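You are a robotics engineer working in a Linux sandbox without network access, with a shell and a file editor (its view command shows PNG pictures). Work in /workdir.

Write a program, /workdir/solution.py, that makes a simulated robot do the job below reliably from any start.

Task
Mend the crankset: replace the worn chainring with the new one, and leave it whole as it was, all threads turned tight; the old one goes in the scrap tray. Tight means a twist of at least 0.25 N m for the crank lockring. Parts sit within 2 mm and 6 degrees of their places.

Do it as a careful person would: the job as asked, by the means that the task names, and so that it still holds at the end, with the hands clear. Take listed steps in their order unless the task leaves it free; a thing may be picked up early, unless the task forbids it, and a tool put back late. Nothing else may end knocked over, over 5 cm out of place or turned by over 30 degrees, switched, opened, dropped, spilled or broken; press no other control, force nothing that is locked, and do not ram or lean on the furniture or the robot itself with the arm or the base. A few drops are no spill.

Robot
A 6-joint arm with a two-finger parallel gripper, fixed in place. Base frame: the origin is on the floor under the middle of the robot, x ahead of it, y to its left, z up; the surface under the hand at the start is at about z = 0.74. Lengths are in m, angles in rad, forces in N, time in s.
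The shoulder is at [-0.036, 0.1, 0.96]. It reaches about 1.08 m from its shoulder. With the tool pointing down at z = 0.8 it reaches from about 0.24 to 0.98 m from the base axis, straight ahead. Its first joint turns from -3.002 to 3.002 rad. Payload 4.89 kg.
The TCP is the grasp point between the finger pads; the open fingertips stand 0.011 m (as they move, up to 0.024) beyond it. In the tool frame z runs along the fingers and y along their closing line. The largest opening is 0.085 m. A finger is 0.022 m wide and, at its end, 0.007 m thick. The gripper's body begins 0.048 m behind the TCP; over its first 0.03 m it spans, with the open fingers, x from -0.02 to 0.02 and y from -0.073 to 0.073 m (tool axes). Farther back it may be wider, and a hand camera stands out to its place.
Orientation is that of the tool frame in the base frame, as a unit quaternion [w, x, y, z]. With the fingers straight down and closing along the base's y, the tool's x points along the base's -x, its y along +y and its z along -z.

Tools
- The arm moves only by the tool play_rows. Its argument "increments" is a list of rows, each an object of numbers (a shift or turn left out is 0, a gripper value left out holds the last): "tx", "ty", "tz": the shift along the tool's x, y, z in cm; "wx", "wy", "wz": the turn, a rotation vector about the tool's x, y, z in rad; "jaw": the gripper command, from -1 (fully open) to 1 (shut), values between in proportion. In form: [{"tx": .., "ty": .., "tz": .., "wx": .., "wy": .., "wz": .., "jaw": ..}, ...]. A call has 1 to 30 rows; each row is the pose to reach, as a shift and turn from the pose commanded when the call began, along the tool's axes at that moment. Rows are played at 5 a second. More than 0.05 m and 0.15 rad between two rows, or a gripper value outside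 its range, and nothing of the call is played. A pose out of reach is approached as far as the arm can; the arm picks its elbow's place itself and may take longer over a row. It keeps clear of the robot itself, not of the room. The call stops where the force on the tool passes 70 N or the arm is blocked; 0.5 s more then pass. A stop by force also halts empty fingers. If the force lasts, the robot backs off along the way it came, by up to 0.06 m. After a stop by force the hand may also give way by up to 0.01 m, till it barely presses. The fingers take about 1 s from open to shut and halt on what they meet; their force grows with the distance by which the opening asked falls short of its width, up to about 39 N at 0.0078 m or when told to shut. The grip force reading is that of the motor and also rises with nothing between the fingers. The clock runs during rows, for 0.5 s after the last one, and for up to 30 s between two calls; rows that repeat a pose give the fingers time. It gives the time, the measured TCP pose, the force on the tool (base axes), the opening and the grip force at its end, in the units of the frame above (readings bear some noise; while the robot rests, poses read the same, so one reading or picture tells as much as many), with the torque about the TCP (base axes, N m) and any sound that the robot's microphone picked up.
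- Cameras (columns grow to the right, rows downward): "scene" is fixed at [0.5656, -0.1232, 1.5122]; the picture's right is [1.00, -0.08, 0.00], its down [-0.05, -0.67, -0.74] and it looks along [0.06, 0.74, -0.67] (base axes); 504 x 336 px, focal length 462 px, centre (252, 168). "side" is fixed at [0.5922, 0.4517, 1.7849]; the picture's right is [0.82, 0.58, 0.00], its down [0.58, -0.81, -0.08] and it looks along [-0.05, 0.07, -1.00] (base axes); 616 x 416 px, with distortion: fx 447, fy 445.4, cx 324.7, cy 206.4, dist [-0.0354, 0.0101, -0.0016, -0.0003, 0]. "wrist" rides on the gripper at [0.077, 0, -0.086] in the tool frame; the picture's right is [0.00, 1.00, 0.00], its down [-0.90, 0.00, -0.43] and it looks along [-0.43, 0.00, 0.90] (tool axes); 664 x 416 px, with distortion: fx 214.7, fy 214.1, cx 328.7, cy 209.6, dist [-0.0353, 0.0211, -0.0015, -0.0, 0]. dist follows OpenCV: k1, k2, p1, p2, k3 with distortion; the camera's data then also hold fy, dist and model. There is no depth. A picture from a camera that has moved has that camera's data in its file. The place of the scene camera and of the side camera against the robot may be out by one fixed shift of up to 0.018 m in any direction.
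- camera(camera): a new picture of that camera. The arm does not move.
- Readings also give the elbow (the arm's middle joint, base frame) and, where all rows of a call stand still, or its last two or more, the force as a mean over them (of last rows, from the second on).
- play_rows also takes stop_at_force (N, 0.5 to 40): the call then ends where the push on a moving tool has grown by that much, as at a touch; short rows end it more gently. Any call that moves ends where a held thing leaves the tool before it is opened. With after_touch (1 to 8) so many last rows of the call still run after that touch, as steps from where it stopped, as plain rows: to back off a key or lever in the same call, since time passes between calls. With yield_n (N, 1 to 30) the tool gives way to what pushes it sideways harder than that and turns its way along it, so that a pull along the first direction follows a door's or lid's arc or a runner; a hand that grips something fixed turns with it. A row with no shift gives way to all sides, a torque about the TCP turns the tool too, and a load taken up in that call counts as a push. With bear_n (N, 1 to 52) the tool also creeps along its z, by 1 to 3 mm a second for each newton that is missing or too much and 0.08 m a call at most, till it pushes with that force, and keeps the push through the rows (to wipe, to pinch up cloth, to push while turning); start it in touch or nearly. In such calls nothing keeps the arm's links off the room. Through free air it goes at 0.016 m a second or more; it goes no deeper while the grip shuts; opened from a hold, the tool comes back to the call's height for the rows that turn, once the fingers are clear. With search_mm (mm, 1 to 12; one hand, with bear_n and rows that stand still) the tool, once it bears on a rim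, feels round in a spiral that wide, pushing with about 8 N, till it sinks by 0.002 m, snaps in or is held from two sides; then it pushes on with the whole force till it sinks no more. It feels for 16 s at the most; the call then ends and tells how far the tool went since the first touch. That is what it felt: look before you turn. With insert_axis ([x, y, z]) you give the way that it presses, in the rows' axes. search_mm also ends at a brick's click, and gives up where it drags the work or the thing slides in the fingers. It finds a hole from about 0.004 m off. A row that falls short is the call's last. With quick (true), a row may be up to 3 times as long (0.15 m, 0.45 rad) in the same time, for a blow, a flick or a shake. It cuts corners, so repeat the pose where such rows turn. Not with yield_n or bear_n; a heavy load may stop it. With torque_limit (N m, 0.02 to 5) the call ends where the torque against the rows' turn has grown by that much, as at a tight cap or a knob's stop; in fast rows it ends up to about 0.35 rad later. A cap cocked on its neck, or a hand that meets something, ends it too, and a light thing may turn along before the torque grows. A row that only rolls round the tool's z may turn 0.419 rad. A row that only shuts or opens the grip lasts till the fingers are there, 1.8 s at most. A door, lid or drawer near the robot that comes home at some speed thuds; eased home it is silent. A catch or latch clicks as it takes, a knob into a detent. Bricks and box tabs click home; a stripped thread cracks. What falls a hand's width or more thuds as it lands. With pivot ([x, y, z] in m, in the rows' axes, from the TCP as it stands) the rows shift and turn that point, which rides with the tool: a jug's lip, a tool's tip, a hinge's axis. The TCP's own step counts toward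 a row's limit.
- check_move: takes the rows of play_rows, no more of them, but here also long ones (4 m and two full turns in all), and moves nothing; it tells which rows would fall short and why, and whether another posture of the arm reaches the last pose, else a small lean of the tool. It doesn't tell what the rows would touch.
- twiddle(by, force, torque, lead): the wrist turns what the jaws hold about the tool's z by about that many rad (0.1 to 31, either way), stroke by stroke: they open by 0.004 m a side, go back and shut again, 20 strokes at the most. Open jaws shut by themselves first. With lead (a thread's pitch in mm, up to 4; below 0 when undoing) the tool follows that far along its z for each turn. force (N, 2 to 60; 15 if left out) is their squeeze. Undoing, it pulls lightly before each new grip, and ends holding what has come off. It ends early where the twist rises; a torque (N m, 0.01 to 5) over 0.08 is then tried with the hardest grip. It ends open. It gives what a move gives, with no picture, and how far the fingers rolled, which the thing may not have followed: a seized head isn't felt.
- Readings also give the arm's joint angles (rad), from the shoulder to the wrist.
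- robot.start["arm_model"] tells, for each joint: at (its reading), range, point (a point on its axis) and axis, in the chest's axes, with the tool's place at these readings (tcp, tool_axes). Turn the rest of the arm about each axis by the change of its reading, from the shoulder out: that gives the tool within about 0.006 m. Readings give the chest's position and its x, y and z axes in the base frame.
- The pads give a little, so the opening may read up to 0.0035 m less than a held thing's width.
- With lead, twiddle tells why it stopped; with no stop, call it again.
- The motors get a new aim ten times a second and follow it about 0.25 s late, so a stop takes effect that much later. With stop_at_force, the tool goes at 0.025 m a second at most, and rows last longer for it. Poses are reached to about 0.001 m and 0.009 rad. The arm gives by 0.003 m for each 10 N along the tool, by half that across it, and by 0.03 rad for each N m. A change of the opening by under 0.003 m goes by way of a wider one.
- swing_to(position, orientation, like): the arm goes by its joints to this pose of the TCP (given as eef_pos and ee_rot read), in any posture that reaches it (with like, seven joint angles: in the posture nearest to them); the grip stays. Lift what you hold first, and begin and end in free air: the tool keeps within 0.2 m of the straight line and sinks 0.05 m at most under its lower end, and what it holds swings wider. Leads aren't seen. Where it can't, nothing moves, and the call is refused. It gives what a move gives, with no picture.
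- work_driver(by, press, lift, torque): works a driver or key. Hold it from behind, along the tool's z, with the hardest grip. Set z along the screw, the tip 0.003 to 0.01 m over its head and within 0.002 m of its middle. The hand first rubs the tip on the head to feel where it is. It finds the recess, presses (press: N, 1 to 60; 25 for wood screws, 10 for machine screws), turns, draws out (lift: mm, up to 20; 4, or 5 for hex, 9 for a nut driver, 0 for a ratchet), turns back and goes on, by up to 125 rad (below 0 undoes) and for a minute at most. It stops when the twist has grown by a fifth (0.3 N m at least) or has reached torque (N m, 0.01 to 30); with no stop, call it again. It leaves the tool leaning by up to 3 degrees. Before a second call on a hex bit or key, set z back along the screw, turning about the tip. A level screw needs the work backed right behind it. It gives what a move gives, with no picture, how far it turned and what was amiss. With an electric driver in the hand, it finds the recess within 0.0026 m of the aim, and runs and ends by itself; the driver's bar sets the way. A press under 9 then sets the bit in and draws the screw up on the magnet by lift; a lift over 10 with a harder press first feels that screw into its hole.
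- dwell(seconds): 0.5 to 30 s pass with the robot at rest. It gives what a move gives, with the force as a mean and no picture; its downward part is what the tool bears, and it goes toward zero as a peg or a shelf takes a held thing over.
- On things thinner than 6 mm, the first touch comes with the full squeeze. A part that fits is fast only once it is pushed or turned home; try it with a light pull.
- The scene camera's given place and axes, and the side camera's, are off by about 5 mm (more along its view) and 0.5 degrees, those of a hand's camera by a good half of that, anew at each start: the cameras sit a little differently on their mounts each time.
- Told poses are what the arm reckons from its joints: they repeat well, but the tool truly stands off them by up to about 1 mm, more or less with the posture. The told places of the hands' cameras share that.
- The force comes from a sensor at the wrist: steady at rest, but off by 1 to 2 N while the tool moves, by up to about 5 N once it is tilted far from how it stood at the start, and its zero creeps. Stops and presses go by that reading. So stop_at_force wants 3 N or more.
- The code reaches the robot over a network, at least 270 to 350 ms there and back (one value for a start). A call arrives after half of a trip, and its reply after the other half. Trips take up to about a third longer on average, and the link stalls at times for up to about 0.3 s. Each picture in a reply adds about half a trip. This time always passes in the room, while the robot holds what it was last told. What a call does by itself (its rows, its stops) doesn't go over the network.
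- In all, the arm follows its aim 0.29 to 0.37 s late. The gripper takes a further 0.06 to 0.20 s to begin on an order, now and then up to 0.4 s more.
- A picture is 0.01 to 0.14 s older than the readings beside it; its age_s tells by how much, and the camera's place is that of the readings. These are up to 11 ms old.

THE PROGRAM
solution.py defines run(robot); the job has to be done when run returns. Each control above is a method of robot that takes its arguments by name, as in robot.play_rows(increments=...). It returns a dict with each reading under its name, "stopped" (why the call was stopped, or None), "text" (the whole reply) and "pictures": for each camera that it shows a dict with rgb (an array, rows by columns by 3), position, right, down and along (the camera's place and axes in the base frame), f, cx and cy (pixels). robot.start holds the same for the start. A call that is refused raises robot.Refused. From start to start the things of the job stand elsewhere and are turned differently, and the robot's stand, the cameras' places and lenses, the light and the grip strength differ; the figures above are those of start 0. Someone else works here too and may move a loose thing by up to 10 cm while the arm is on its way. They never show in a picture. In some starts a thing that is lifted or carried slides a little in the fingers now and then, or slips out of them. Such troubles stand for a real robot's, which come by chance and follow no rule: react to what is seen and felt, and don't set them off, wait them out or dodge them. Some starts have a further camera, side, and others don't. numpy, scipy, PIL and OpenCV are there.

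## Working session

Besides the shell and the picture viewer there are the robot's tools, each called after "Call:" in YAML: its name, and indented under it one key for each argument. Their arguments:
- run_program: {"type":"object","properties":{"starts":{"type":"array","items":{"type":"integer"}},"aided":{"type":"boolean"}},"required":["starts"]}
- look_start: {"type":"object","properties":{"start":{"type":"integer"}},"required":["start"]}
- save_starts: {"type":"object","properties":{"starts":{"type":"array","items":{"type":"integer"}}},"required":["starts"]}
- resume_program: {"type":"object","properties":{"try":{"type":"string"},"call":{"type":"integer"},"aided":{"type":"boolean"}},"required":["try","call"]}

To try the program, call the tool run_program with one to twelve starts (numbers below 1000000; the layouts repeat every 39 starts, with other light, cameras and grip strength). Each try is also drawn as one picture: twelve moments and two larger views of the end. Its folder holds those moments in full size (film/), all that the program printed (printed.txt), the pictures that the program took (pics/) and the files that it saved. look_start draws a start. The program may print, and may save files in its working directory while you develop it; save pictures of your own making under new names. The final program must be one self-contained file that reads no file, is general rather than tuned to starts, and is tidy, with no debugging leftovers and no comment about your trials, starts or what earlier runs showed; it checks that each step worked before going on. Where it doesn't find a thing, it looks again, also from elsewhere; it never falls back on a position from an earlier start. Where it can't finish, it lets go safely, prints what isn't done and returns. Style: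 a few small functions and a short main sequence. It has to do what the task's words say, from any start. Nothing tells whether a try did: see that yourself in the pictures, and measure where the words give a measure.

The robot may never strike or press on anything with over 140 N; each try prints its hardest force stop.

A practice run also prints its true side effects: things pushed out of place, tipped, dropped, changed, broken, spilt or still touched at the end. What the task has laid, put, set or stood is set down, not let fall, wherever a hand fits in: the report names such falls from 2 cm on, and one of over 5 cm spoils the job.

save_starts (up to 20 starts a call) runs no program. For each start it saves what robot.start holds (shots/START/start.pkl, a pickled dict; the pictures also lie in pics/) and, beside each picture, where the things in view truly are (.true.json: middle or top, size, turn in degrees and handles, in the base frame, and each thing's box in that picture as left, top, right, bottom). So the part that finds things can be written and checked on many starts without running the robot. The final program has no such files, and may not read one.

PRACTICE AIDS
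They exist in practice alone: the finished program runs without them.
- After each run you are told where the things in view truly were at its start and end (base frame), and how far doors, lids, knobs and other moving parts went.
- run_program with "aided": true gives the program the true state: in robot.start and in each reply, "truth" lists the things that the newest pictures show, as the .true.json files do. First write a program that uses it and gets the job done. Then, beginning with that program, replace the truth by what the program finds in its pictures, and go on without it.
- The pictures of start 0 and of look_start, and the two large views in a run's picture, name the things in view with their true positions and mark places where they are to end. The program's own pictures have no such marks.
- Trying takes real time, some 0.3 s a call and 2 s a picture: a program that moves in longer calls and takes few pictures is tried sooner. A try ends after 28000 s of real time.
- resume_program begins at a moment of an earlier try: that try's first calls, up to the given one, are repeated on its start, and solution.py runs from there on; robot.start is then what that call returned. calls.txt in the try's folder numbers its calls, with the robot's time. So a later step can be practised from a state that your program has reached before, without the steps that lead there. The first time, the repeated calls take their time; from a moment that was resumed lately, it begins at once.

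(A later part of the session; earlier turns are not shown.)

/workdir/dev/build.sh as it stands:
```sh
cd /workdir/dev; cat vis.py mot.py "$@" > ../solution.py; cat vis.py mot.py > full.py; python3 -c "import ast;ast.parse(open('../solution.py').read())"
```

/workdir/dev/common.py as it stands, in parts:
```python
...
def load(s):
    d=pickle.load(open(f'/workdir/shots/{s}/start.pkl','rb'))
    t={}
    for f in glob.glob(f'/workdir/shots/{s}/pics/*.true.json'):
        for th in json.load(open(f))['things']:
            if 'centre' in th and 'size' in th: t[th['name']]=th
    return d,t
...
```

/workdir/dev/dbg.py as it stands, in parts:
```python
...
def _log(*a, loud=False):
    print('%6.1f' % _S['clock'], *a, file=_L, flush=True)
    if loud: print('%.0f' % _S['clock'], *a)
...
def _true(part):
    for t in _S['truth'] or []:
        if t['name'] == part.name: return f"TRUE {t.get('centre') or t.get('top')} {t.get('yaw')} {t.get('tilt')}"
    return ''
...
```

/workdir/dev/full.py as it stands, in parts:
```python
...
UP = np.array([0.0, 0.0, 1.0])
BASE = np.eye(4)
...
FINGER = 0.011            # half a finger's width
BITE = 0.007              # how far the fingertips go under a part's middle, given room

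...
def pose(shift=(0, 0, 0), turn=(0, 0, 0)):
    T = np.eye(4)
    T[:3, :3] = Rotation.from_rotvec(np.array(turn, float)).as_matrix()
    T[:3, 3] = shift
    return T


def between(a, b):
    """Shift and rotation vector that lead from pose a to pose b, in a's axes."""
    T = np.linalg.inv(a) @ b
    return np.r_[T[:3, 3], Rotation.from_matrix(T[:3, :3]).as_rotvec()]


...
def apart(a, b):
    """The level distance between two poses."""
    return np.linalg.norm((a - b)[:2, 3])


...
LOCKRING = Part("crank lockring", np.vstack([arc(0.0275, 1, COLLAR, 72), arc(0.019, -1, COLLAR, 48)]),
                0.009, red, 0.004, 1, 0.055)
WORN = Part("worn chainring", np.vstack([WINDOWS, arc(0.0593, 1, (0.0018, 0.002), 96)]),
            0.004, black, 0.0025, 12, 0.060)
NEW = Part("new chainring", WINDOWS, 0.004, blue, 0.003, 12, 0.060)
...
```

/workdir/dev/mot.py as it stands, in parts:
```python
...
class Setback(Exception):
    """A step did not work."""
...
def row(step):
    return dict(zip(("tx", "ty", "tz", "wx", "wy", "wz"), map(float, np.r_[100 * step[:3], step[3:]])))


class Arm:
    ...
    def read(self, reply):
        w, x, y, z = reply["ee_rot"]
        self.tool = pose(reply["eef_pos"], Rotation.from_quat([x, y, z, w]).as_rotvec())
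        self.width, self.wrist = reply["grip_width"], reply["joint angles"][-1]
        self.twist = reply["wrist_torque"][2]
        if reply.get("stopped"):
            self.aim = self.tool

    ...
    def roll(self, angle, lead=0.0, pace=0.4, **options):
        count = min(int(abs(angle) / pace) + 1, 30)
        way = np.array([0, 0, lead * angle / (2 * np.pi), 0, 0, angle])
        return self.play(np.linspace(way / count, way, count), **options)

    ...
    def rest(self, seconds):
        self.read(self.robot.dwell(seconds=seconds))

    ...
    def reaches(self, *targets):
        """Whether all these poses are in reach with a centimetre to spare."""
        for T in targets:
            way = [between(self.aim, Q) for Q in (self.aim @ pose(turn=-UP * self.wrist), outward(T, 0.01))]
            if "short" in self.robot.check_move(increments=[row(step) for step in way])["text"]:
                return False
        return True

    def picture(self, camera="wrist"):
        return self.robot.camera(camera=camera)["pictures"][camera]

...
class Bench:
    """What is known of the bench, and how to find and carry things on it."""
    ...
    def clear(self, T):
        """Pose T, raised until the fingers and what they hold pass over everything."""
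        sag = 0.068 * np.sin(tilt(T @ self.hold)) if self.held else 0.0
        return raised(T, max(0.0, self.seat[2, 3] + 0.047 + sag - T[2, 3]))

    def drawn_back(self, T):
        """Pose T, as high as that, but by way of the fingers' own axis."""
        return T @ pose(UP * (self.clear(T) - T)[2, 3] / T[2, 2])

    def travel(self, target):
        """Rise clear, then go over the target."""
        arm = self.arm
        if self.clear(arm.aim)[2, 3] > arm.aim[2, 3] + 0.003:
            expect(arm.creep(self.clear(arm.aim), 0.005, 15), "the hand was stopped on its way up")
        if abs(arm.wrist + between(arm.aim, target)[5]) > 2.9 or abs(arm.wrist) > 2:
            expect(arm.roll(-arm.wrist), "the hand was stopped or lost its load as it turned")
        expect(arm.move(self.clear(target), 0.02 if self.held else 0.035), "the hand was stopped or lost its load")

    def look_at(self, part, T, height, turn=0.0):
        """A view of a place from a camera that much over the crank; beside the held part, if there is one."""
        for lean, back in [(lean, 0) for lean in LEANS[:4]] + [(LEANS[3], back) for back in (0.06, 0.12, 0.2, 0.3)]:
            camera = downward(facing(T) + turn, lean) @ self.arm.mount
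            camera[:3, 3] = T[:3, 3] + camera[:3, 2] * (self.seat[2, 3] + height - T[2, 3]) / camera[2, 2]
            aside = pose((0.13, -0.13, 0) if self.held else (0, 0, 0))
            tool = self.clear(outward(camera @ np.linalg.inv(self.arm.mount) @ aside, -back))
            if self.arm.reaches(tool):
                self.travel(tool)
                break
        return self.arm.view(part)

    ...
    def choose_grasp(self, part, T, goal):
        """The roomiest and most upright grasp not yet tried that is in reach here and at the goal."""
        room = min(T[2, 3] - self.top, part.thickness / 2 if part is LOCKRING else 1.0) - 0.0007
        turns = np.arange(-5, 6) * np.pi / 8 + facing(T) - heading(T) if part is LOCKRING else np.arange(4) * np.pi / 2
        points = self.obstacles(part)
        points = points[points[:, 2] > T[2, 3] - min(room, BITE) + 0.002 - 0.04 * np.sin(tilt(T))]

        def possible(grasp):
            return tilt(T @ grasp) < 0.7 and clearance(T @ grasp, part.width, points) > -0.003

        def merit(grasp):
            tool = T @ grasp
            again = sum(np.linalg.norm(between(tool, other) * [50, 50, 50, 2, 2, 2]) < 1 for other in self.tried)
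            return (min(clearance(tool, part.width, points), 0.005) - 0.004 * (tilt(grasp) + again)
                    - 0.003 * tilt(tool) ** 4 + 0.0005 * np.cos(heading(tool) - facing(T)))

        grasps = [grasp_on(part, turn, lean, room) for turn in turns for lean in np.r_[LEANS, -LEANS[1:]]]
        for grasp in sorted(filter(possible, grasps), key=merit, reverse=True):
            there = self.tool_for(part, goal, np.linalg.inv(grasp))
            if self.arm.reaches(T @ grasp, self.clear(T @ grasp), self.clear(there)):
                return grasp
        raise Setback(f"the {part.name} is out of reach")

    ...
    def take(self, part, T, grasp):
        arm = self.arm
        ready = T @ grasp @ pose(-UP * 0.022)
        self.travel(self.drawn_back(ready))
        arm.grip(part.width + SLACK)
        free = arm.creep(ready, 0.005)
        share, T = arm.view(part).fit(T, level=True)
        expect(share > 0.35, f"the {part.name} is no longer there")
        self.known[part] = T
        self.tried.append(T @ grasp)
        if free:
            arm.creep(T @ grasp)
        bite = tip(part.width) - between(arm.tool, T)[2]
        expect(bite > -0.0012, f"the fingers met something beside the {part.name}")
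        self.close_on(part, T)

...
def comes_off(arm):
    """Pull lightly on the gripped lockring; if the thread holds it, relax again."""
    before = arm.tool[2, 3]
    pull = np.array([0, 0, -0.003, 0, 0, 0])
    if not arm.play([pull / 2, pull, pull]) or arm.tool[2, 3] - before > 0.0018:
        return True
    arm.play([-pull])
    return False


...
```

```bash
cd /workdir/dev && sed -i 's/- before > 0.0018:/- before > 0.0012:/' mot.py && cat > dbg6.py <<'EOF'

_tr = Bench.travel; _drops = {}; _rng = np.random.default_rng()
def _travel(self, target):
    arm = self.arm; inward = apart(target, self.seat) < 0.02
    key = (self.held, inward); limit = {(LOCKRING, False): 1, (WORN, False): 1, (NEW, True): 2, (LOCKRING, True): 1}.get(key, 0)
    if self.held and apart(arm.aim, target) > 0.08 and _drops.get(key, 0) < limit and _sys._getframe(1).f_code.co_name == 'carry':
        _drops[key] = _drops.get(key, 0) + 1; part = self.held
        if abs(arm.wrist + between(arm.aim, target)[5]) > 2.9 or abs(arm.wrist) > 2: arm.roll(-arm.wrist)
        way = between(arm.aim, self.clear(target)); L = np.linalg.norm(way[:3]); n = int(max(L / 0.02, np.linalg.norm(way[3:]) / .12)) + 1
        d = _rng.uniform(0, L) if part is not LOCKRING else _rng.uniform(-0.01, 0.06) if inward else L - _rng.uniform(0.02, 0.11)
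        rows = [dict(row(s), **({'jaw': -1.0} if L - np.linalg.norm(s[:3]) < d + 0.02 else {})) for s in np.linspace(way / n, way, n)]
        arm.read(arm.robot.play_rows(increments=rows[:30])); arm.aim = arm.tool
        arm.rest(3); arm.picture(); t = _true(part)
        if not t: arm.picture('scene'); t = _true(part)
        _log('DROP', part.name[:4], t, loud=True)
        raise Setback('test')
    _tr(self, target)
Bench.travel = _travel
EOF
sed -i "/if extra: _log('EXTRA'/d" dbg.py; sh build.sh dbg.py dbg6.py
```

```text
(no output)
```

Call:
run_program:
  starts: [125,126,127,128,129,130,131,132,133,134,135,136]
  aided: true

```text
start 125: the program ran to its end; ended at 908 s after 538 calls; force stops 0; side effects: none; picture: runs/030_start125/film.png
truly, at the start (base frame, m): new chainring middle [0.55, 0.49, 0.789], turned -49.0 degrees; crank lockring middle [0.473, 0.729, 0.806], turned -45.0 degrees; worn chainring middle [0.473, 0.729, 0.8], turned -45.0 degrees; scrap tray top [0.325, 0.863, 0.744], turned -45.0 degrees; ring stand middle [0.55, 0.49, 0.767], turned -49.0 degrees
truly, at the end (base frame, m): new chainring middle [0.474, 0.729, 0.8], turned -45.0 degrees; crank lockring middle [0.473, 0.729, 0.806], turned -122.0 degrees; worn chainring middle [0.325, 0.862, 0.746], turned -111.0 degrees; scrap tray top [0.325, 0.863, 0.744], turned -45.0 degrees; scrap tray middle [0.325, 0.863, 0.755], turned -45.0 degrees; ring stand middle [0.55, 0.49, 0.767], turned -49.0 degrees
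154 DROP cran TRUE [0.405, 0.623, 0.744] -28.0 180
#95 Setback: test.
216 DROP worn TRUE [0.456, 0.748, 0.796] -33.0 55
#136 Setback: test.
348 DROP new  TRUE [0.512, 0.6, 0.771] -47.0 27
#219 Setback: test.
400 DROP new  TRUE [0.456, 0.681, 0.781] -105.0 37
#250 Setback: test.
#301 Setback: the crank lockring is no longer there.
524 DROP cran TRUE [0.43, 0.709, 0.806] -46.0 180
#330 Setback: test.
#441 Setback: the lockring was upside down and had to be turned over.
The lockring is tightened to 0.51 N m.
The crankset is mended.

start 126: the program ran to its end; ended at 791 s after 458 calls; force stops 0; side effects: none; picture: runs/030_start126/film.png
truly, at the start (base frame, m): new chainring middle [0.614, 0.418, 0.789], turned -19.0 degrees; crank lockring middle [0.509, 0.693, 0.806], turned -45.0 degrees; worn chainring middle [0.509, 0.693, 0.8], turned -45.0 degrees; scrap tray top [0.361, 0.827, 0.744], turned -45.0 degrees; ring stand middle [0.614, 0.418, 0.767], turned -19.0 degrees
truly, at the end (base frame, m): new chainring middle [0.509, 0.693, 0.8], turned -45.0 degrees; crank lockring middle [0.509, 0.693, 0.806], turned -42.0 degrees; worn chainring middle [0.361, 0.828, 0.746], turned -23.0 degrees; scrap tray top [0.361, 0.827, 0.744], turned -45.0 degrees; scrap tray middle [0.361, 0.827, 0.755], turned -45.0 degrees; ring stand middle [0.614, 0.418, 0.767], turned -19.0 degrees
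(no side) 158 DROP cran TRUE [0.481, 0.654, 0.806] -39.0 0
#93 Setback: test.
259 DROP worn TRUE [0.433, 0.761, 0.77] -81.0 18
#158 Setback: test.
380 DROP new  TRUE [0.614, 0.418, 0.789] -19.0 0
#228 Setback: test.
434 DROP new  TRUE [0.553, 0.558, 0.77] -39.0 26
#261 Setback: test.
#302 Setback: the new chainring does not sit on its splines.
584 DROP cran TRUE [0.492, 0.671, 0.81] -43.0 19
#349 Setback: test.
The lockring is tightened to 0.48 N m.
The crankset is mended.

start 127: the program ran to its end; ended at 973 s after 590 calls; force stops 0; side effects: none; picture: runs/030_start127/film.png
truly, at the start (base frame, m): new chainring middle [0.791, 0.414, 0.789], turned -8.0 degrees; crank lockring middle [0.544, 0.658, 0.806], turned -45.0 degrees; worn chainring middle [0.544, 0.658, 0.8], turned -45.0 degrees; scrap tray top [0.396, 0.792, 0.744], turned -45.0 degrees
truly, at the end (base frame, m): new chainring middle [0.544, 0.658, 0.8], turned -45.0 degrees; crank lockring middle [0.544, 0.658, 0.806], turned -174.0 degrees; worn chainring middle [0.396, 0.792, 0.746], turned -116.0 degrees; scrap tray top [0.396, 0.792, 0.744], turned -45.0 degrees; scrap tray middle [0.396, 0.792, 0.755], turned -45.0 degrees; ring stand middle [0.792, 0.414, 0.767], turned -7.0 degrees
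150 DROP cran TRUE [0.526, 0.637, 0.809] -36.0 18
#95 Setback: test.
252 DROP worn TRUE [0.46, 0.737, 0.775] -45.0 27
#164 Setback: test.
359 DROP new  TRUE [0.74, 0.448, 0.772] -7.0 28
#235 Setback: test.
#263 Setback: the new chainring caught or slipped.
448 DROP new  TRUE [0.687, 0.454, 0.75] -74.0 8
#287 Setback: test.
#328 Setback: the new chainring does not sit on its splines.
589 DROP cran TRUE [0.468, 0.564, 0.744] -42.0 180
#378 Setback: test.
#488 Setback: the lockring was upside down and had to be turned over.
The lockring is tightened to 0.42 N m.
The crankset is mended.

start 128: the program ran to its end; ended at 1036 s after 622 calls; force stops 0; side effects: none; picture: runs/030_start128/film.png
truly, at the start (base frame, m): new chainring middle [0.761, 0.339, 0.789], turned -37.0 degrees; crank lockring middle [0.544, 0.587, 0.806], turned -45.0 degrees; worn chainring middle [0.544, 0.587, 0.8], turned -45.0 degrees; scrap tray top [0.396, 0.721, 0.744], turned -45.0 degrees; scrap tray middle [0.396, 0.721, 0.755], turned -45.0 degrees
truly, at the end (base frame, m): new chainring middle [0.544, 0.588, 0.8], turned -45.0 degrees; crank lockring middle [0.544, 0.587, 0.806], turned -103.0 degrees; worn chainring middle [0.395, 0.72, 0.746], turned 62.0 degrees; scrap tray top [0.396, 0.721, 0.744], turned -45.0 degrees; scrap tray middle [0.396, 0.721, 0.755], turned -45.0 degrees; ring stand middle [0.758, 0.34, 0.767], turned -37.0 degrees
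154 DROP cran TRUE [0.509, 0.549, 0.806] -40.0 0
#95 Setback: test.
250 DROP worn TRUE [0.534, 0.598, 0.8] -54.0 50
#160 Setback: test.
#195 Setback: the worn chainring is no longer there.
405 DROP new  TRUE [0.739, 0.348, 0.785] -27.0 41
#258 Setback: test.
#290 Setback: the new chainring is not in the fingers.
497 DROP new  TRUE [0.601, 0.456, 0.771] -42.0 26
#314 Setback: test.
#356 Setback: the new chainring does not sit on its splines.
644 DROP cran TRUE [0.464, 0.504, 0.744] -46.0 180
#406 Setback: test.
#516 Setback: the lockring was upside down and had to be turned over.
The lockring is tightened to 0.50 N m.
The crankset is mended.

start 129: the program ran to its end; ended at 936 s after 545 calls; force stops 0; side effects: none; picture: runs/030_start129/film.png
truly, at the start (base frame, m): new chainring middle [0.752, 0.439, 0.789], turned -70.0 degrees; crank lockring middle [0.58, 0.693, 0.806], turned -45.0 degrees; worn chainring middle [0.58, 0.693, 0.8], turned -45.0 degrees; scrap tray top [0.431, 0.827, 0.744], turned -45.0 degrees
truly, at the end (base frame, m): new chainring middle [0.58, 0.693, 0.8], turned -45.0 degrees; crank lockring middle [0.58, 0.693, 0.806], turned -148.0 degrees; worn chainring middle [0.436, 0.827, 0.746], turned -118.0 degrees; scrap tray top [0.436, 0.827, 0.744], turned -43.0 degrees; scrap tray middle [0.436, 0.827, 0.755], turned -43.0 degrees; ring stand middle [0.753, 0.438, 0.767], turned -69.0 degrees
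(no side) 158 DROP cran TRUE [0.549, 0.657, 0.807] -39.0 0
#93 Setback: test.
256 DROP worn TRUE [0.58, 0.693, 0.8] -45.0 0
#158 Setback: test.
363 DROP new  TRUE [0.714, 0.476, 0.775] -65.0 26
#226 Setback: test.
415 DROP new  TRUE [0.667, 0.48, 0.75] -77.0 8
#257 Setback: test.
519 DROP cran TRUE [0.495, 0.59, 0.744] -40.0 180
#316 Setback: test.
#426 Setback: the lockring was upside down and had to be turned over.
#442 Setback: the crank lockring is no longer there.
The lockring is tightened to 0.54 N m.
The crankset is mended.

start 130: the program ran to its end; ended at 879 s after 551 calls; force stops 0; side effects: none; picture: runs/030_start130/film.png
truly, at the start (base frame, m): new chainring middle [0.666, 0.451, 0.789], turned -22.0 degrees; crank lockring middle [0.474, 0.728, 0.806], turned -45.0 degrees; worn chainring middle [0.474, 0.728, 0.8], turned -45.0 degrees; scrap tray top [0.325, 0.863, 0.744], turned -45.0 degrees
truly, at the end (base frame, m): new chainring middle [0.474, 0.728, 0.8], turned -45.0 degrees; crank lockring middle [0.474, 0.728, 0.806], turned 134.0 degrees; worn chainring middle [0.326, 0.863, 0.746], turned -21.0 degrees; scrap tray top [0.325, 0.863, 0.744], turned -45.0 degrees; scrap tray middle [0.325, 0.863, 0.755], turned -45.0 degrees; ring stand middle [0.665, 0.451, 0.767], turned -21.0 degrees
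160 DROP cran TRUE [0.474, 0.728, 0.81] -47.0 0
#95 Setback: test.
269 DROP worn TRUE [0.4, 0.801, 0.77] -37.0 18
#159 Setback: test.
385 DROP new  TRUE [0.644, 0.473, 0.784] -16.0 39
#232 Setback: test.
447 DROP new  TRUE [0.602, 0.523, 0.752] -8.0 3
#269 Setback: test.
#293 Setback: the new chainring caught or slipped.
#318 Setback: the hand was stopped or lost its load.
#357 Setback: the fingers met something beside the new chainring.
686 DROP cran TRUE [0.446, 0.686, 0.806] 157.0 0
#444 Setback: test.
The lockring is tightened to 0.62 N m.
The crankset is mended.

start 131: the program ran to its end; ended at 2584 s after 1953 calls; force stops 0; side effects: none; picture: runs/030_start131/film.png
truly, at the start (base frame, m): new chainring middle [0.694, 0.272, 0.789], turned -10.0 degrees; crank lockring middle [0.544, 0.587, 0.806], turned -45.0 degrees; worn chainring middle [0.544, 0.587, 0.8], turned -45.0 degrees; scrap tray top [0.396, 0.721, 0.744], turned -45.0 degrees; ring stand middle [0.694, 0.272, 0.767], turned -10.0 degrees
truly, at the end (base frame, m): new chainring middle [0.694, 0.272, 0.789], turned -10.0 degrees; crank lockring middle [0.515, 0.559, 0.775], turned -58.0 degrees; worn chainring middle [0.544, 0.587, 0.8], turned -45.0 degrees; scrap tray top [0.396, 0.721, 0.744], turned -45.0 degrees; scrap tray middle [0.396, 0.721, 0.755], turned -45.0 degrees; ring stand middle [0.694, 0.272, 0.767], turned -10.0 degrees
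153 DROP cran TRUE [0.515, 0.559, 0.775] -58.0 111
#95 Setback: test.
#237 Setback: the crank lockring was not found.
#387 Setback: the crank lockring was not found.
#540 Setback: the crank lockring was not found.
#678 Setback: the crank lockring was not found.
#807 Setback: the crank lockring was not found.
#966 Setback: the crank lockring was not found.
#1110 Setback: the crank lockring was not found.
#1251 Setback: the crank lockring was not found.
#1389 Setback: the crank lockring was not found.
#1530 Setback: the crank lockring was not found.
#1659 Setback: the crank lockring was not found.
#1812 Setback: the crank lockring was not found.
#1950 Setback: the crank lockring was not found.
Not done: remove lockring, scrap worn chainring, reassemble crankset.

start 132: the program ran to its end; ended at 880 s after 524 calls; force stops 0; side effects: none; picture: runs/030_start132/film.png
truly, at the start (base frame, m): new chainring middle [0.577, 0.327, 0.789], turned -27.0 degrees; crank lockring middle [0.474, 0.587, 0.806], turned -45.0 degrees; worn chainring middle [0.474, 0.587, 0.8], turned -45.0 degrees; scrap tray top [0.325, 0.721, 0.744], turned -45.0 degrees; ring stand middle [0.577, 0.327, 0.767], turned -27.0 degrees
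truly, at the end (base frame, m): new chainring middle [0.474, 0.587, 0.8], turned -45.0 degrees; crank lockring middle [0.474, 0.587, 0.806], turned -88.0 degrees; worn chainring middle [0.325, 0.722, 0.746], turned -114.0 degrees; scrap tray top [0.325, 0.721, 0.744], turned -45.0 degrees; scrap tray middle [0.325, 0.721, 0.755], turned -45.0 degrees; ring stand middle [0.577, 0.327, 0.767], turned -27.0 degrees
154 DROP cran TRUE [0.444, 0.551, 0.807] -37.0 0
#95 Setback: test.
251 DROP worn TRUE [0.371, 0.679, 0.765] -30.0 17
#160 Setback: test.
361 DROP new  TRUE [0.471, 0.451, 0.746] -50.0 4
#231 Setback: test.
407 DROP new  TRUE [0.452, 0.496, 0.765] -33.0 21
#259 Setback: test.
498 DROP cran TRUE [0.4, 0.496, 0.744] -43.0 180
#317 Setback: test.
#427 Setback: the lockring was upside down and had to be turned over.
The lockring is tightened to 0.54 N m.
The crankset is mended.

start 133: the program ran to its end; ended at 937 s after 558 calls; force stops 0; side effects: none; picture: runs/030_start133/film.png
truly, at the start (base frame, m): new chainring middle [0.82, 0.415, 0.789], turned -58.0 degrees; crank lockring middle [0.615, 0.658, 0.806], turned -45.0 degrees; worn chainring middle [0.615, 0.658, 0.8], turned -45.0 degrees; scrap tray top [0.467, 0.792, 0.744], turned -45.0 degrees; left catch middle [0.69, -0.181, 1.078], turned to 0.1 degrees (shut 0.0, open 70.0); ring stand middle [0.82, 0.415, 0.767], turned -58.0 degrees
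truly, at the end (base frame, m): new chainring middle [0.615, 0.657, 0.8], turned -45.0 degrees; crank lockring middle [0.615, 0.658, 0.806], turned -103.0 degrees; worn chainring middle [0.466, 0.791, 0.746], turned -120.0 degrees; scrap tray top [0.467, 0.792, 0.744], turned -45.0 degrees; scrap tray middle [0.467, 0.792, 0.755], turned -45.0 degrees; ring stand middle [0.82, 0.415, 0.767], turned -58.0 degrees
truly, parts that move: left catch turns from 0 (shut) to 70 (open) degrees: 0.1 at the start, 0.1 to 0.1 on the way, 0.1 at the end
(no side) 153 DROP cran TRUE [0.573, 0.614, 0.806] -43.0 8
#93 Setback: test.
256 DROP worn TRUE [0.602, 0.67, 0.797] -45.0 52
#161 Setback: test.
374 DROP new  TRUE [0.735, 0.51, 0.777] -61.0 32
#233 Setback: test.
433 DROP new  TRUE [0.697, 0.54, 0.781] -54.0 37
#269 Setback: test.
#320 Setback: the crank lockring is no longer there.
560 DROP cran TRUE [0.584, 0.533, 0.744] -37.0 180
#349 Setback: test.
#459 Setback: the lockring was upside down and had to be turned over.
The lockring is tightened to 0.58 N m.
The crankset is mended.

start 134: the program ran to its end; ended at 716 s after 426 calls; force stops 0; side effects: none; picture: runs/030_start134/film.png
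truly, at the start (base frame, m): new chainring middle [0.702, 0.5, 0.789], turned -8.0 degrees; crank lockring middle [0.474, 0.728, 0.806], turned -45.0 degrees; worn chainring middle [0.474, 0.728, 0.8], turned -45.0 degrees; scrap tray top [0.325, 0.863, 0.744], turned -45.0 degrees
truly, at the end (base frame, m): new chainring middle [0.473, 0.728, 0.8], turned -45.0 degrees; crank lockring middle [0.474, 0.728, 0.806], turned -60.0 degrees; worn chainring middle [0.325, 0.863, 0.746], turned 70.0 degrees; scrap tray top [0.325, 0.863, 0.744], turned -45.0 degrees; scrap tray middle [0.325, 0.863, 0.755], turned -45.0 degrees; ring stand middle [0.702, 0.5, 0.767], turned -8.0 degrees
(no side) 157 DROP cran TRUE [0.468, 0.723, 0.811] -44.0 12
#93 Setback: test.
260 DROP worn TRUE [0.37, 0.822, 0.764] -30.0 17
#161 Setback: test.
376 DROP new  TRUE [0.575, 0.628, 0.794] -29.0 0
#233 Setback: test.
425 DROP new  TRUE [0.503, 0.7, 0.805] -41.0 16
#261 Setback: test.
516 DROP cran TRUE [0.452, 0.694, 0.81] -41.0 9
#319 Setback: test.
The lockring is tightened to 0.41 N m.
The crankset is mended.

start 135: the program ran to its end; ended at 694 s after 400 calls; force stops 0; side effects: none; picture: runs/030_start135/film.png
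truly, at the start (base frame, m): new chainring middle [0.848, 0.41, 0.789], turned -68.0 degrees; crank lockring middle [0.58, 0.552, 0.806], turned -45.0 degrees; worn chainring middle [0.58, 0.552, 0.8], turned -45.0 degrees; scrap tray top [0.431, 0.686, 0.744], turned -45.0 degrees
truly, at the end (base frame, m): new chainring middle [0.58, 0.552, 0.8], turned -45.0 degrees; crank lockring middle [0.58, 0.552, 0.806], turned -51.0 degrees; worn chainring middle [0.431, 0.686, 0.746], turned -122.0 degrees; scrap tray top [0.431, 0.686, 0.744], turned -45.0 degrees; scrap tray middle [0.431, 0.686, 0.755], turned -45.0 degrees; ring stand middle [0.848, 0.41, 0.767], turned -68.0 degrees
(no side) 161 DROP cran TRUE [0.489, 0.464, 0.744] -48.0 180
#93 Setback: test.
223 DROP worn TRUE [0.464, 0.655, 0.761] -35.0 14
#134 Setback: test.
339 DROP new  TRUE [0.772, 0.498, 0.748] -70.0 6
#206 Setback: test.
397 DROP new  TRUE [0.72, 0.549, 0.746] -69.0 4
#237 Setback: test.
492 DROP cran TRUE [0.495, 0.471, 0.744] -46.0 0
#295 Setback: test.
The lockring is tightened to 0.65 N m.
The crankset is mended.

start 136: the program ran to its end; ended at 579 s after 411 calls; force stops 0; side effects: pressed on wally+ with the arm or base; picture: runs/030_start136/film.png
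truly, at the start (base frame, m): new chainring middle [0.712, 0.405, 0.789], turned -31.0 degrees; crank lockring middle [0.438, 0.622, 0.806], turned -45.0 degrees; worn chainring middle [0.438, 0.622, 0.8], turned -45.0 degrees; scrap tray top [0.29, 0.757, 0.744], turned -45.0 degrees; ring stand middle [0.712, 0.405, 0.767], turned -31.0 degrees
truly, at the end (base frame, m): new chainring middle [0.533, 0.574, 0.778], turned -57.0 degrees; crank lockring middle [0.343, 0.487, 0.744], turned -30.0 degrees; worn chainring middle [0.288, 0.757, 0.746], turned -21.0 degrees; scrap tray top [0.29, 0.757, 0.744], turned -45.0 degrees; ring stand middle [0.712, 0.405, 0.767], turned -31.0 degrees; scrap tray middle [0.29, 0.757, 0.755], turned -45.0 degrees
152 DROP cran TRUE [0.414, 0.579, 0.806] -30.0 0
#95 Setback: test.
248 DROP worn TRUE [0.335, 0.716, 0.764] -93.0 17
#160 Setback: test.
360 DROP new  TRUE [0.533, 0.574, 0.779] -57.0 34
#231 Setback: test.
#252 Setback: the hand was stopped or lost its load.
#265 Setback: the hand was stopped or lost its load.
#278 Setback: the hand was stopped or lost its load.
#291 Setback: the hand was stopped or lost its load.
#304 Setback: the hand was stopped or lost its load.
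#317 Setback: the hand was stopped or lost its load.
#330 Setback: the hand was stopped or lost its load.
#343 Setback: the hand was stopped or lost its load.
#356 Setback: the hand was stopped or lost its load.
#369 Setback: the hand was stopped or lost its load.
#382 Setback: the hand was stopped or lost its load.
#395 Setback: the hand was stopped or lost its load.
#408 Setback: the hand was stopped or lost its load.
Not done: reassemble crankset.
```

```bash
cd /workdir/runs; grep -v "search\|shot" 030_start136/log.txt | awk '/SETBACK #231/{c++} c==1' | head -30 | cut -c1-210; ls 030_start136/film; python3 - <<'EOF'
import pickle,glob
from PIL import Image
import numpy as np
W=Image.new('RGB',(1328,832))
S=pickle.load(open('030_start131/shots.pkl','rb'))
S=[s for s in S if s['clock']>155 and s['cam']=='wrist']
for i,s in enumerate([S[0],S[5]]): W.paste(Image.fromarray(np.uint8(s['pic']['rgb'])),(i*664,0))
F=sorted(glob.glob('030_start136/film/*'))
for i,f in enumerate([F[8],F[10]]): W.paste(Image.open(f).resize((664,416)),(i*664,416))
W.save('/tmp/m.png')
EOF
```

```text
 360.0 SETBACK #231 test
 362.2    #232 1 {} -> [0.4377, 0.6216, 0.8463] F [0.5, -0.8, -0.3] T 0.01 w 0.0853 0.1 j 0.059  
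 365.9    #233 30 {'tx': 0.03, 'ty': 0.15, 'tz': 8.84} -> [0.4379, 0.6228, 0.8131] F [-0.7, 0.3, 0.1] T 0.01 w 0.0853 0.0 j 0.059 in row 14: the force on the tool changed by as much  
 367.4    #234 1 {'jaw': -0.65} -> [0.438, 0.6228, 0.8132] F [0.0, -0.4, -0.5] T 0.02 w 0.0704 0.0 j 0.059  
 369.8    #235 7 {'tz': -3.38} -> [0.4382, 0.6229, 0.8469] F [0.3, -0.4, -0.8] T -0.01 w 0.0704 0.1 j 0.059  
 371.3    #236 1 {'jaw': -1.0} -> [0.4382, 0.6229, 0.8468] F [0.2, -0.5, -0.8] T 0.0 w 0.0853 0.1 j 0.059  
 372.9    #238 2 {'tx': -0.71, 'ty': -0.02, 'tz': -1.37, 'wx': -0.02, 'wz': -0.17} -> [0.4426, 0.6274, 0.8604] F [0.0, -0.7, -0.4] T 0.0 w 0.0853 0.1 j -0.119  
 372.9 confirm (new chainring, <[437.9 622.5 799.9] h-44.9 t[-0.3  0.2]>) = False TRUE [0.533, 0.574, 0.778] -57.0 34
 375.3    #241 3 {'tx': 3.57, 'tz': -7.52} -> [0.4223, 0.5974, 0.9365] F [0.3, -0.5, -0.6] T -0.01 w 0.0853 0.0 j -0.124  
 380.3    #244 4 {'tx': -4.08, 'ty': -10.5, 'tz': 7.53, 'wz': 0.13} -> [0.5318, 0.5708, 0.86] F [-0.1, -0.6, -0.4] T 0.02 w 0.0853 0.1 j -0.124  
 383.9    #247 9 {'tx': -0.19, 'ty': -0.1, 'tz': -0.06, 'wz': -1.0} -> [0.5336, 0.5714, 0.861] F [0.2, -0.9, -0.2] T 0.01 w 0.0853 0.0 j -1.122  
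 383.9 confirm (new chainring, <[532.6 573.4 779.4] h28.3 t[23.9 21.7]>, 0.0000) = True TRUE [0.533, 0.574, 0.778] -57.0 34
 383.9 find (new chainring) = <[532.7 573.9 779.5] h-57.6 t[24.1 21.2]> TRUE [0.533, 0.574, 0.778] -57.0 34
 383.9 on_splines (<[532.7 573.9 779.5] h-57.6 t[24.1 21.2]>) = False 
 383.9 choose_grasp  = <[ 0.   0.  12.1] h0.0 t[ 0. -0.]> TRUE [0.533, 0.574, 0.778] -57.0 34
 388.5    #252 6 {'tx': -2.33, 'ty': -4.03, 'tz': 1.38, 'wx': -0.56, 'wy': 0.19, 'wz': -0.27} -> [0.5464, 0.5854, 0.8546] F [0.2, -1.5, -1.9] T -0.05 w 0.0853 0.0 j -1.309 in row 6: the arm was blocked; the com
 388.5 SETBACK #252 the hand was stopped or lost its load
 390.3    #253 1 {} -> [0.5464, 0.5853, 0.8546] F [0.4, -1.0, -1.4] T -0.04 w 0.0853 0.1 j -1.309  {'hardest press of base, trunk or arm so far': '83 N'}
 391.4    #254 1 {} -> [0.5463, 0.5853, 0.8546] F [0.2, -1.1, -1.4] T -0.05 w 0.0853 0.0 j -1.309  {'hardest press of base, trunk or arm so far': '83 N'}
 392.5    #255 1 {'jaw': -1.0} -> [0.5463, 0.5853, 0.8546] F [0.1, -1.3, -1.0] T -0.04 w 0.0853 0.0 j -1.309  {'hardest press of base, trunk or arm so far': '83 N'}
 396.0    #257 11 {'tx': 0.66, 'ty': 2.0, 'tz': 0.2, 'wx': 0.27, 'wy': -0.3, 'wz': 1.17} -> [0.5315, 0.5713, 0.8604] F [0.6, -0.4, -0.4] T 0.0 w 0.0853 0.1 j -0.126  {'hardest press of base, trunk or arm so far
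 399.6    #260 9 {'tx': -0.17, 'ty': -0.11, 'wz': -1.0} -> [0.5337, 0.5718, 0.8603] F [-0.3, -0.7, -0.3] T 0.01 w 0.0853 0.0 j -1.124  {'hardest press of base, trunk or arm so far': '83 N'}
 399.6 confirm (new chainring, <[532.7 573.9 779.5] h-57.6 t[24.1 21.2]>) = True TRUE [0.533, 0.574, 0.778] -57.0 34
 399.6 find (new chainring) = <[532.7 574.1 779.3] h-57.7 t[24.3 21. ]> TRUE [0.533, 0.574, 0.778] -57.0 34
 399.6 on_splines (<[532.7 574.1 779.3] h-57.7 t[24.3 21. ]>) = False 
 399.6 choose_grasp  = <[ 2.1  0.  12. ] h-0.0 t[-6. -0.]> TRUE [0.533, 0.574, 0.778] -57.0 34
 404.3    #265 6 {'tx': -1.38, 'ty': -4.29, 'tz': 1.35, 'wx': -0.58, 'wy': 0.09, 'wz': -0.24} -> [0.5497, 0.5809, 0.854] F [0.5, -1.2, -1.6] T -0.04 w 0.0853 0.0 j -1.337 in row 6: the arm was blocked; the comm
 404.3 SETBACK #265 the hand was stopped or lost its load
 406.1    #266 1 {} -> [0.5497, 0.5809, 0.854] F [0.3, -1.3, -1.4] T -0.05 w 0.0853 0.0 j -1.337  {'hardest press of base, trunk or arm so far': '83 N'}
 407.3    #267 1 {} -> [0.5497, 0.5809, 0.854] F [0.1, -1.3, -1.4] T -0.04 w 0.0853 0.1 j -1.337  {'hardest press of base, trunk or arm so far': '83 N'}
00_0s.png
01_18s.png
02_54s.png
03_74s.png
04_102s.png
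05_132s.png
06_189s.png
07_236s.png
08_299s.png
09_366s.png
10_504s.png
11_579s.png
```

View /tmp/m.png

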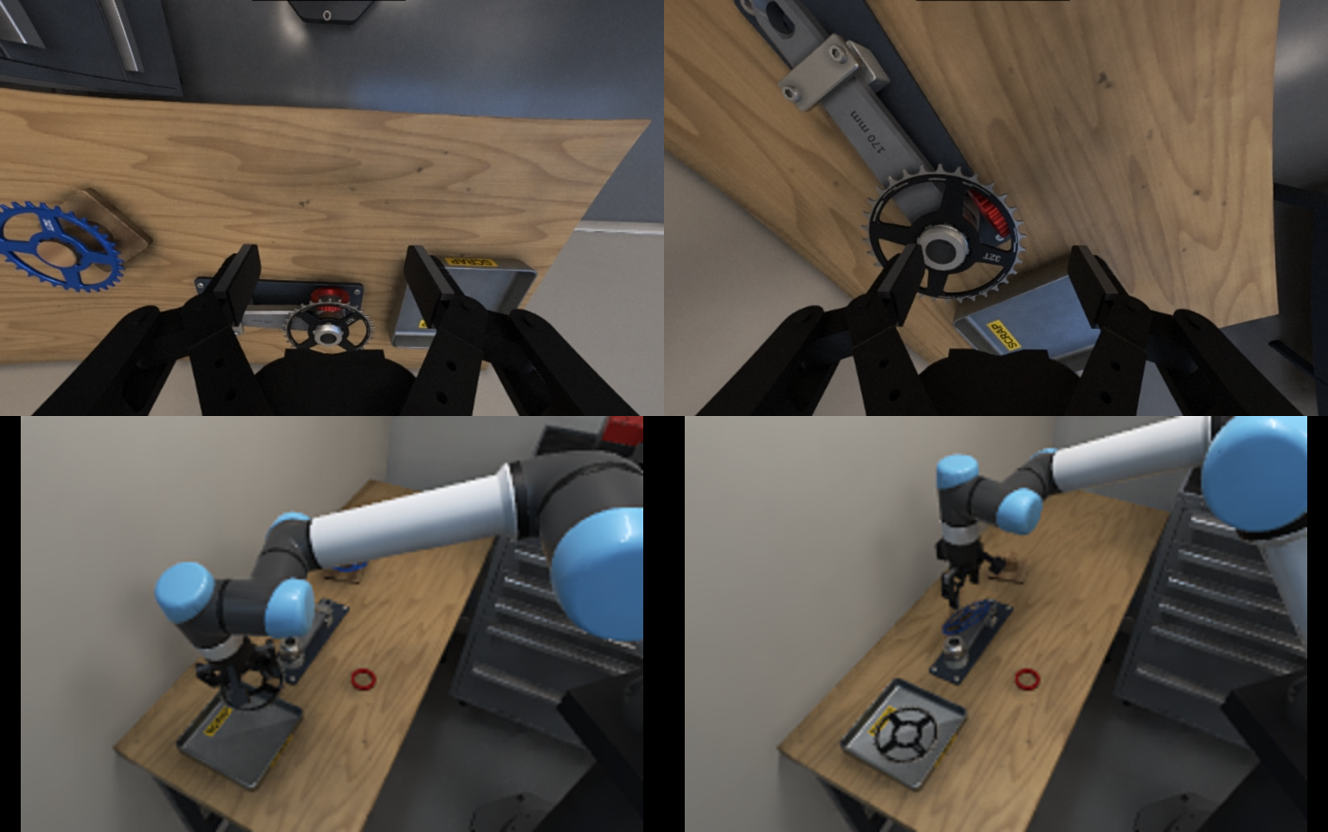

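```bash
cd /workdir/dev && python3 - <<'EOF'
def sub(f,a,b):
    s=open(f).read(); assert s.count(a)==1,(f,a,s.count(a)); open(f,'w').write(s.replace(a,b))
sub('vis.py','''BITE = 0.007 ''','''HAND, BEHIND = 0.33, 0.16       # from the TCP to the wrist's end, and how far behind the crank that may go
BITE = 0.007 ''')
sub('mot.py','''    def travel(self, target):''','''    def allows(self, *targets):
        """Whether these tool poses are in reach and keep the wrist off the wall behind the bench."""
        back = -np.sign(between(self.seat, BASE)[1])
        behind = max(back * between(self.seat, T @ pose(-UP * HAND))[1] for T in targets)
        return behind < BEHIND and self.arm.reaches(*targets)

    def travel(self, target):''')
sub('mot.py','''            if self.arm.reaches(tool):''','''            if self.allows(tool):''')
sub('mot.py','''            if self.arm.reaches(T @ grasp, self.clear(T @ grasp), self.clear(there)):''','''            if self.allows(T @ grasp, self.clear(T @ grasp), self.drawn_back(T @ grasp), self.drawn_back(there)):''')
sub('mot.py','''        ready = T @ grasp @ pose(-UP * 0.022)
''','''        ready = T @ grasp @ pose(-UP * 0.022)
        self.tried.append(T @ grasp)
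''')
sub('mot.py','''        self.known[part] = T
        self.tried.append(T @ grasp)
''','''        self.known[part] = T
''')
EOF
sed 's/{(LOCKRING, False): 1, (WORN, False): 1, (NEW, True): 2, (LOCKRING, True): 1}/{(NEW, True): 3}/; s/d = _rng.uniform(0, L) if/d = _rng.uniform(0, min(L, 0.16)) if/; s/apart(arm.aim, target) > 0.08/apart(arm.aim, target) > 0.03/' dbg6.py > dbg7.py; sh build.sh dbg.py dbg7.py
python3 - <<'EOF'
import sys; sys.path.insert(0,'/workdir/dev')
from full import *
print(between(pose(UP*.8),BASE))
EOF
```

```text
[ 0.   0.  -0.8  0.   0.   0. ]
```

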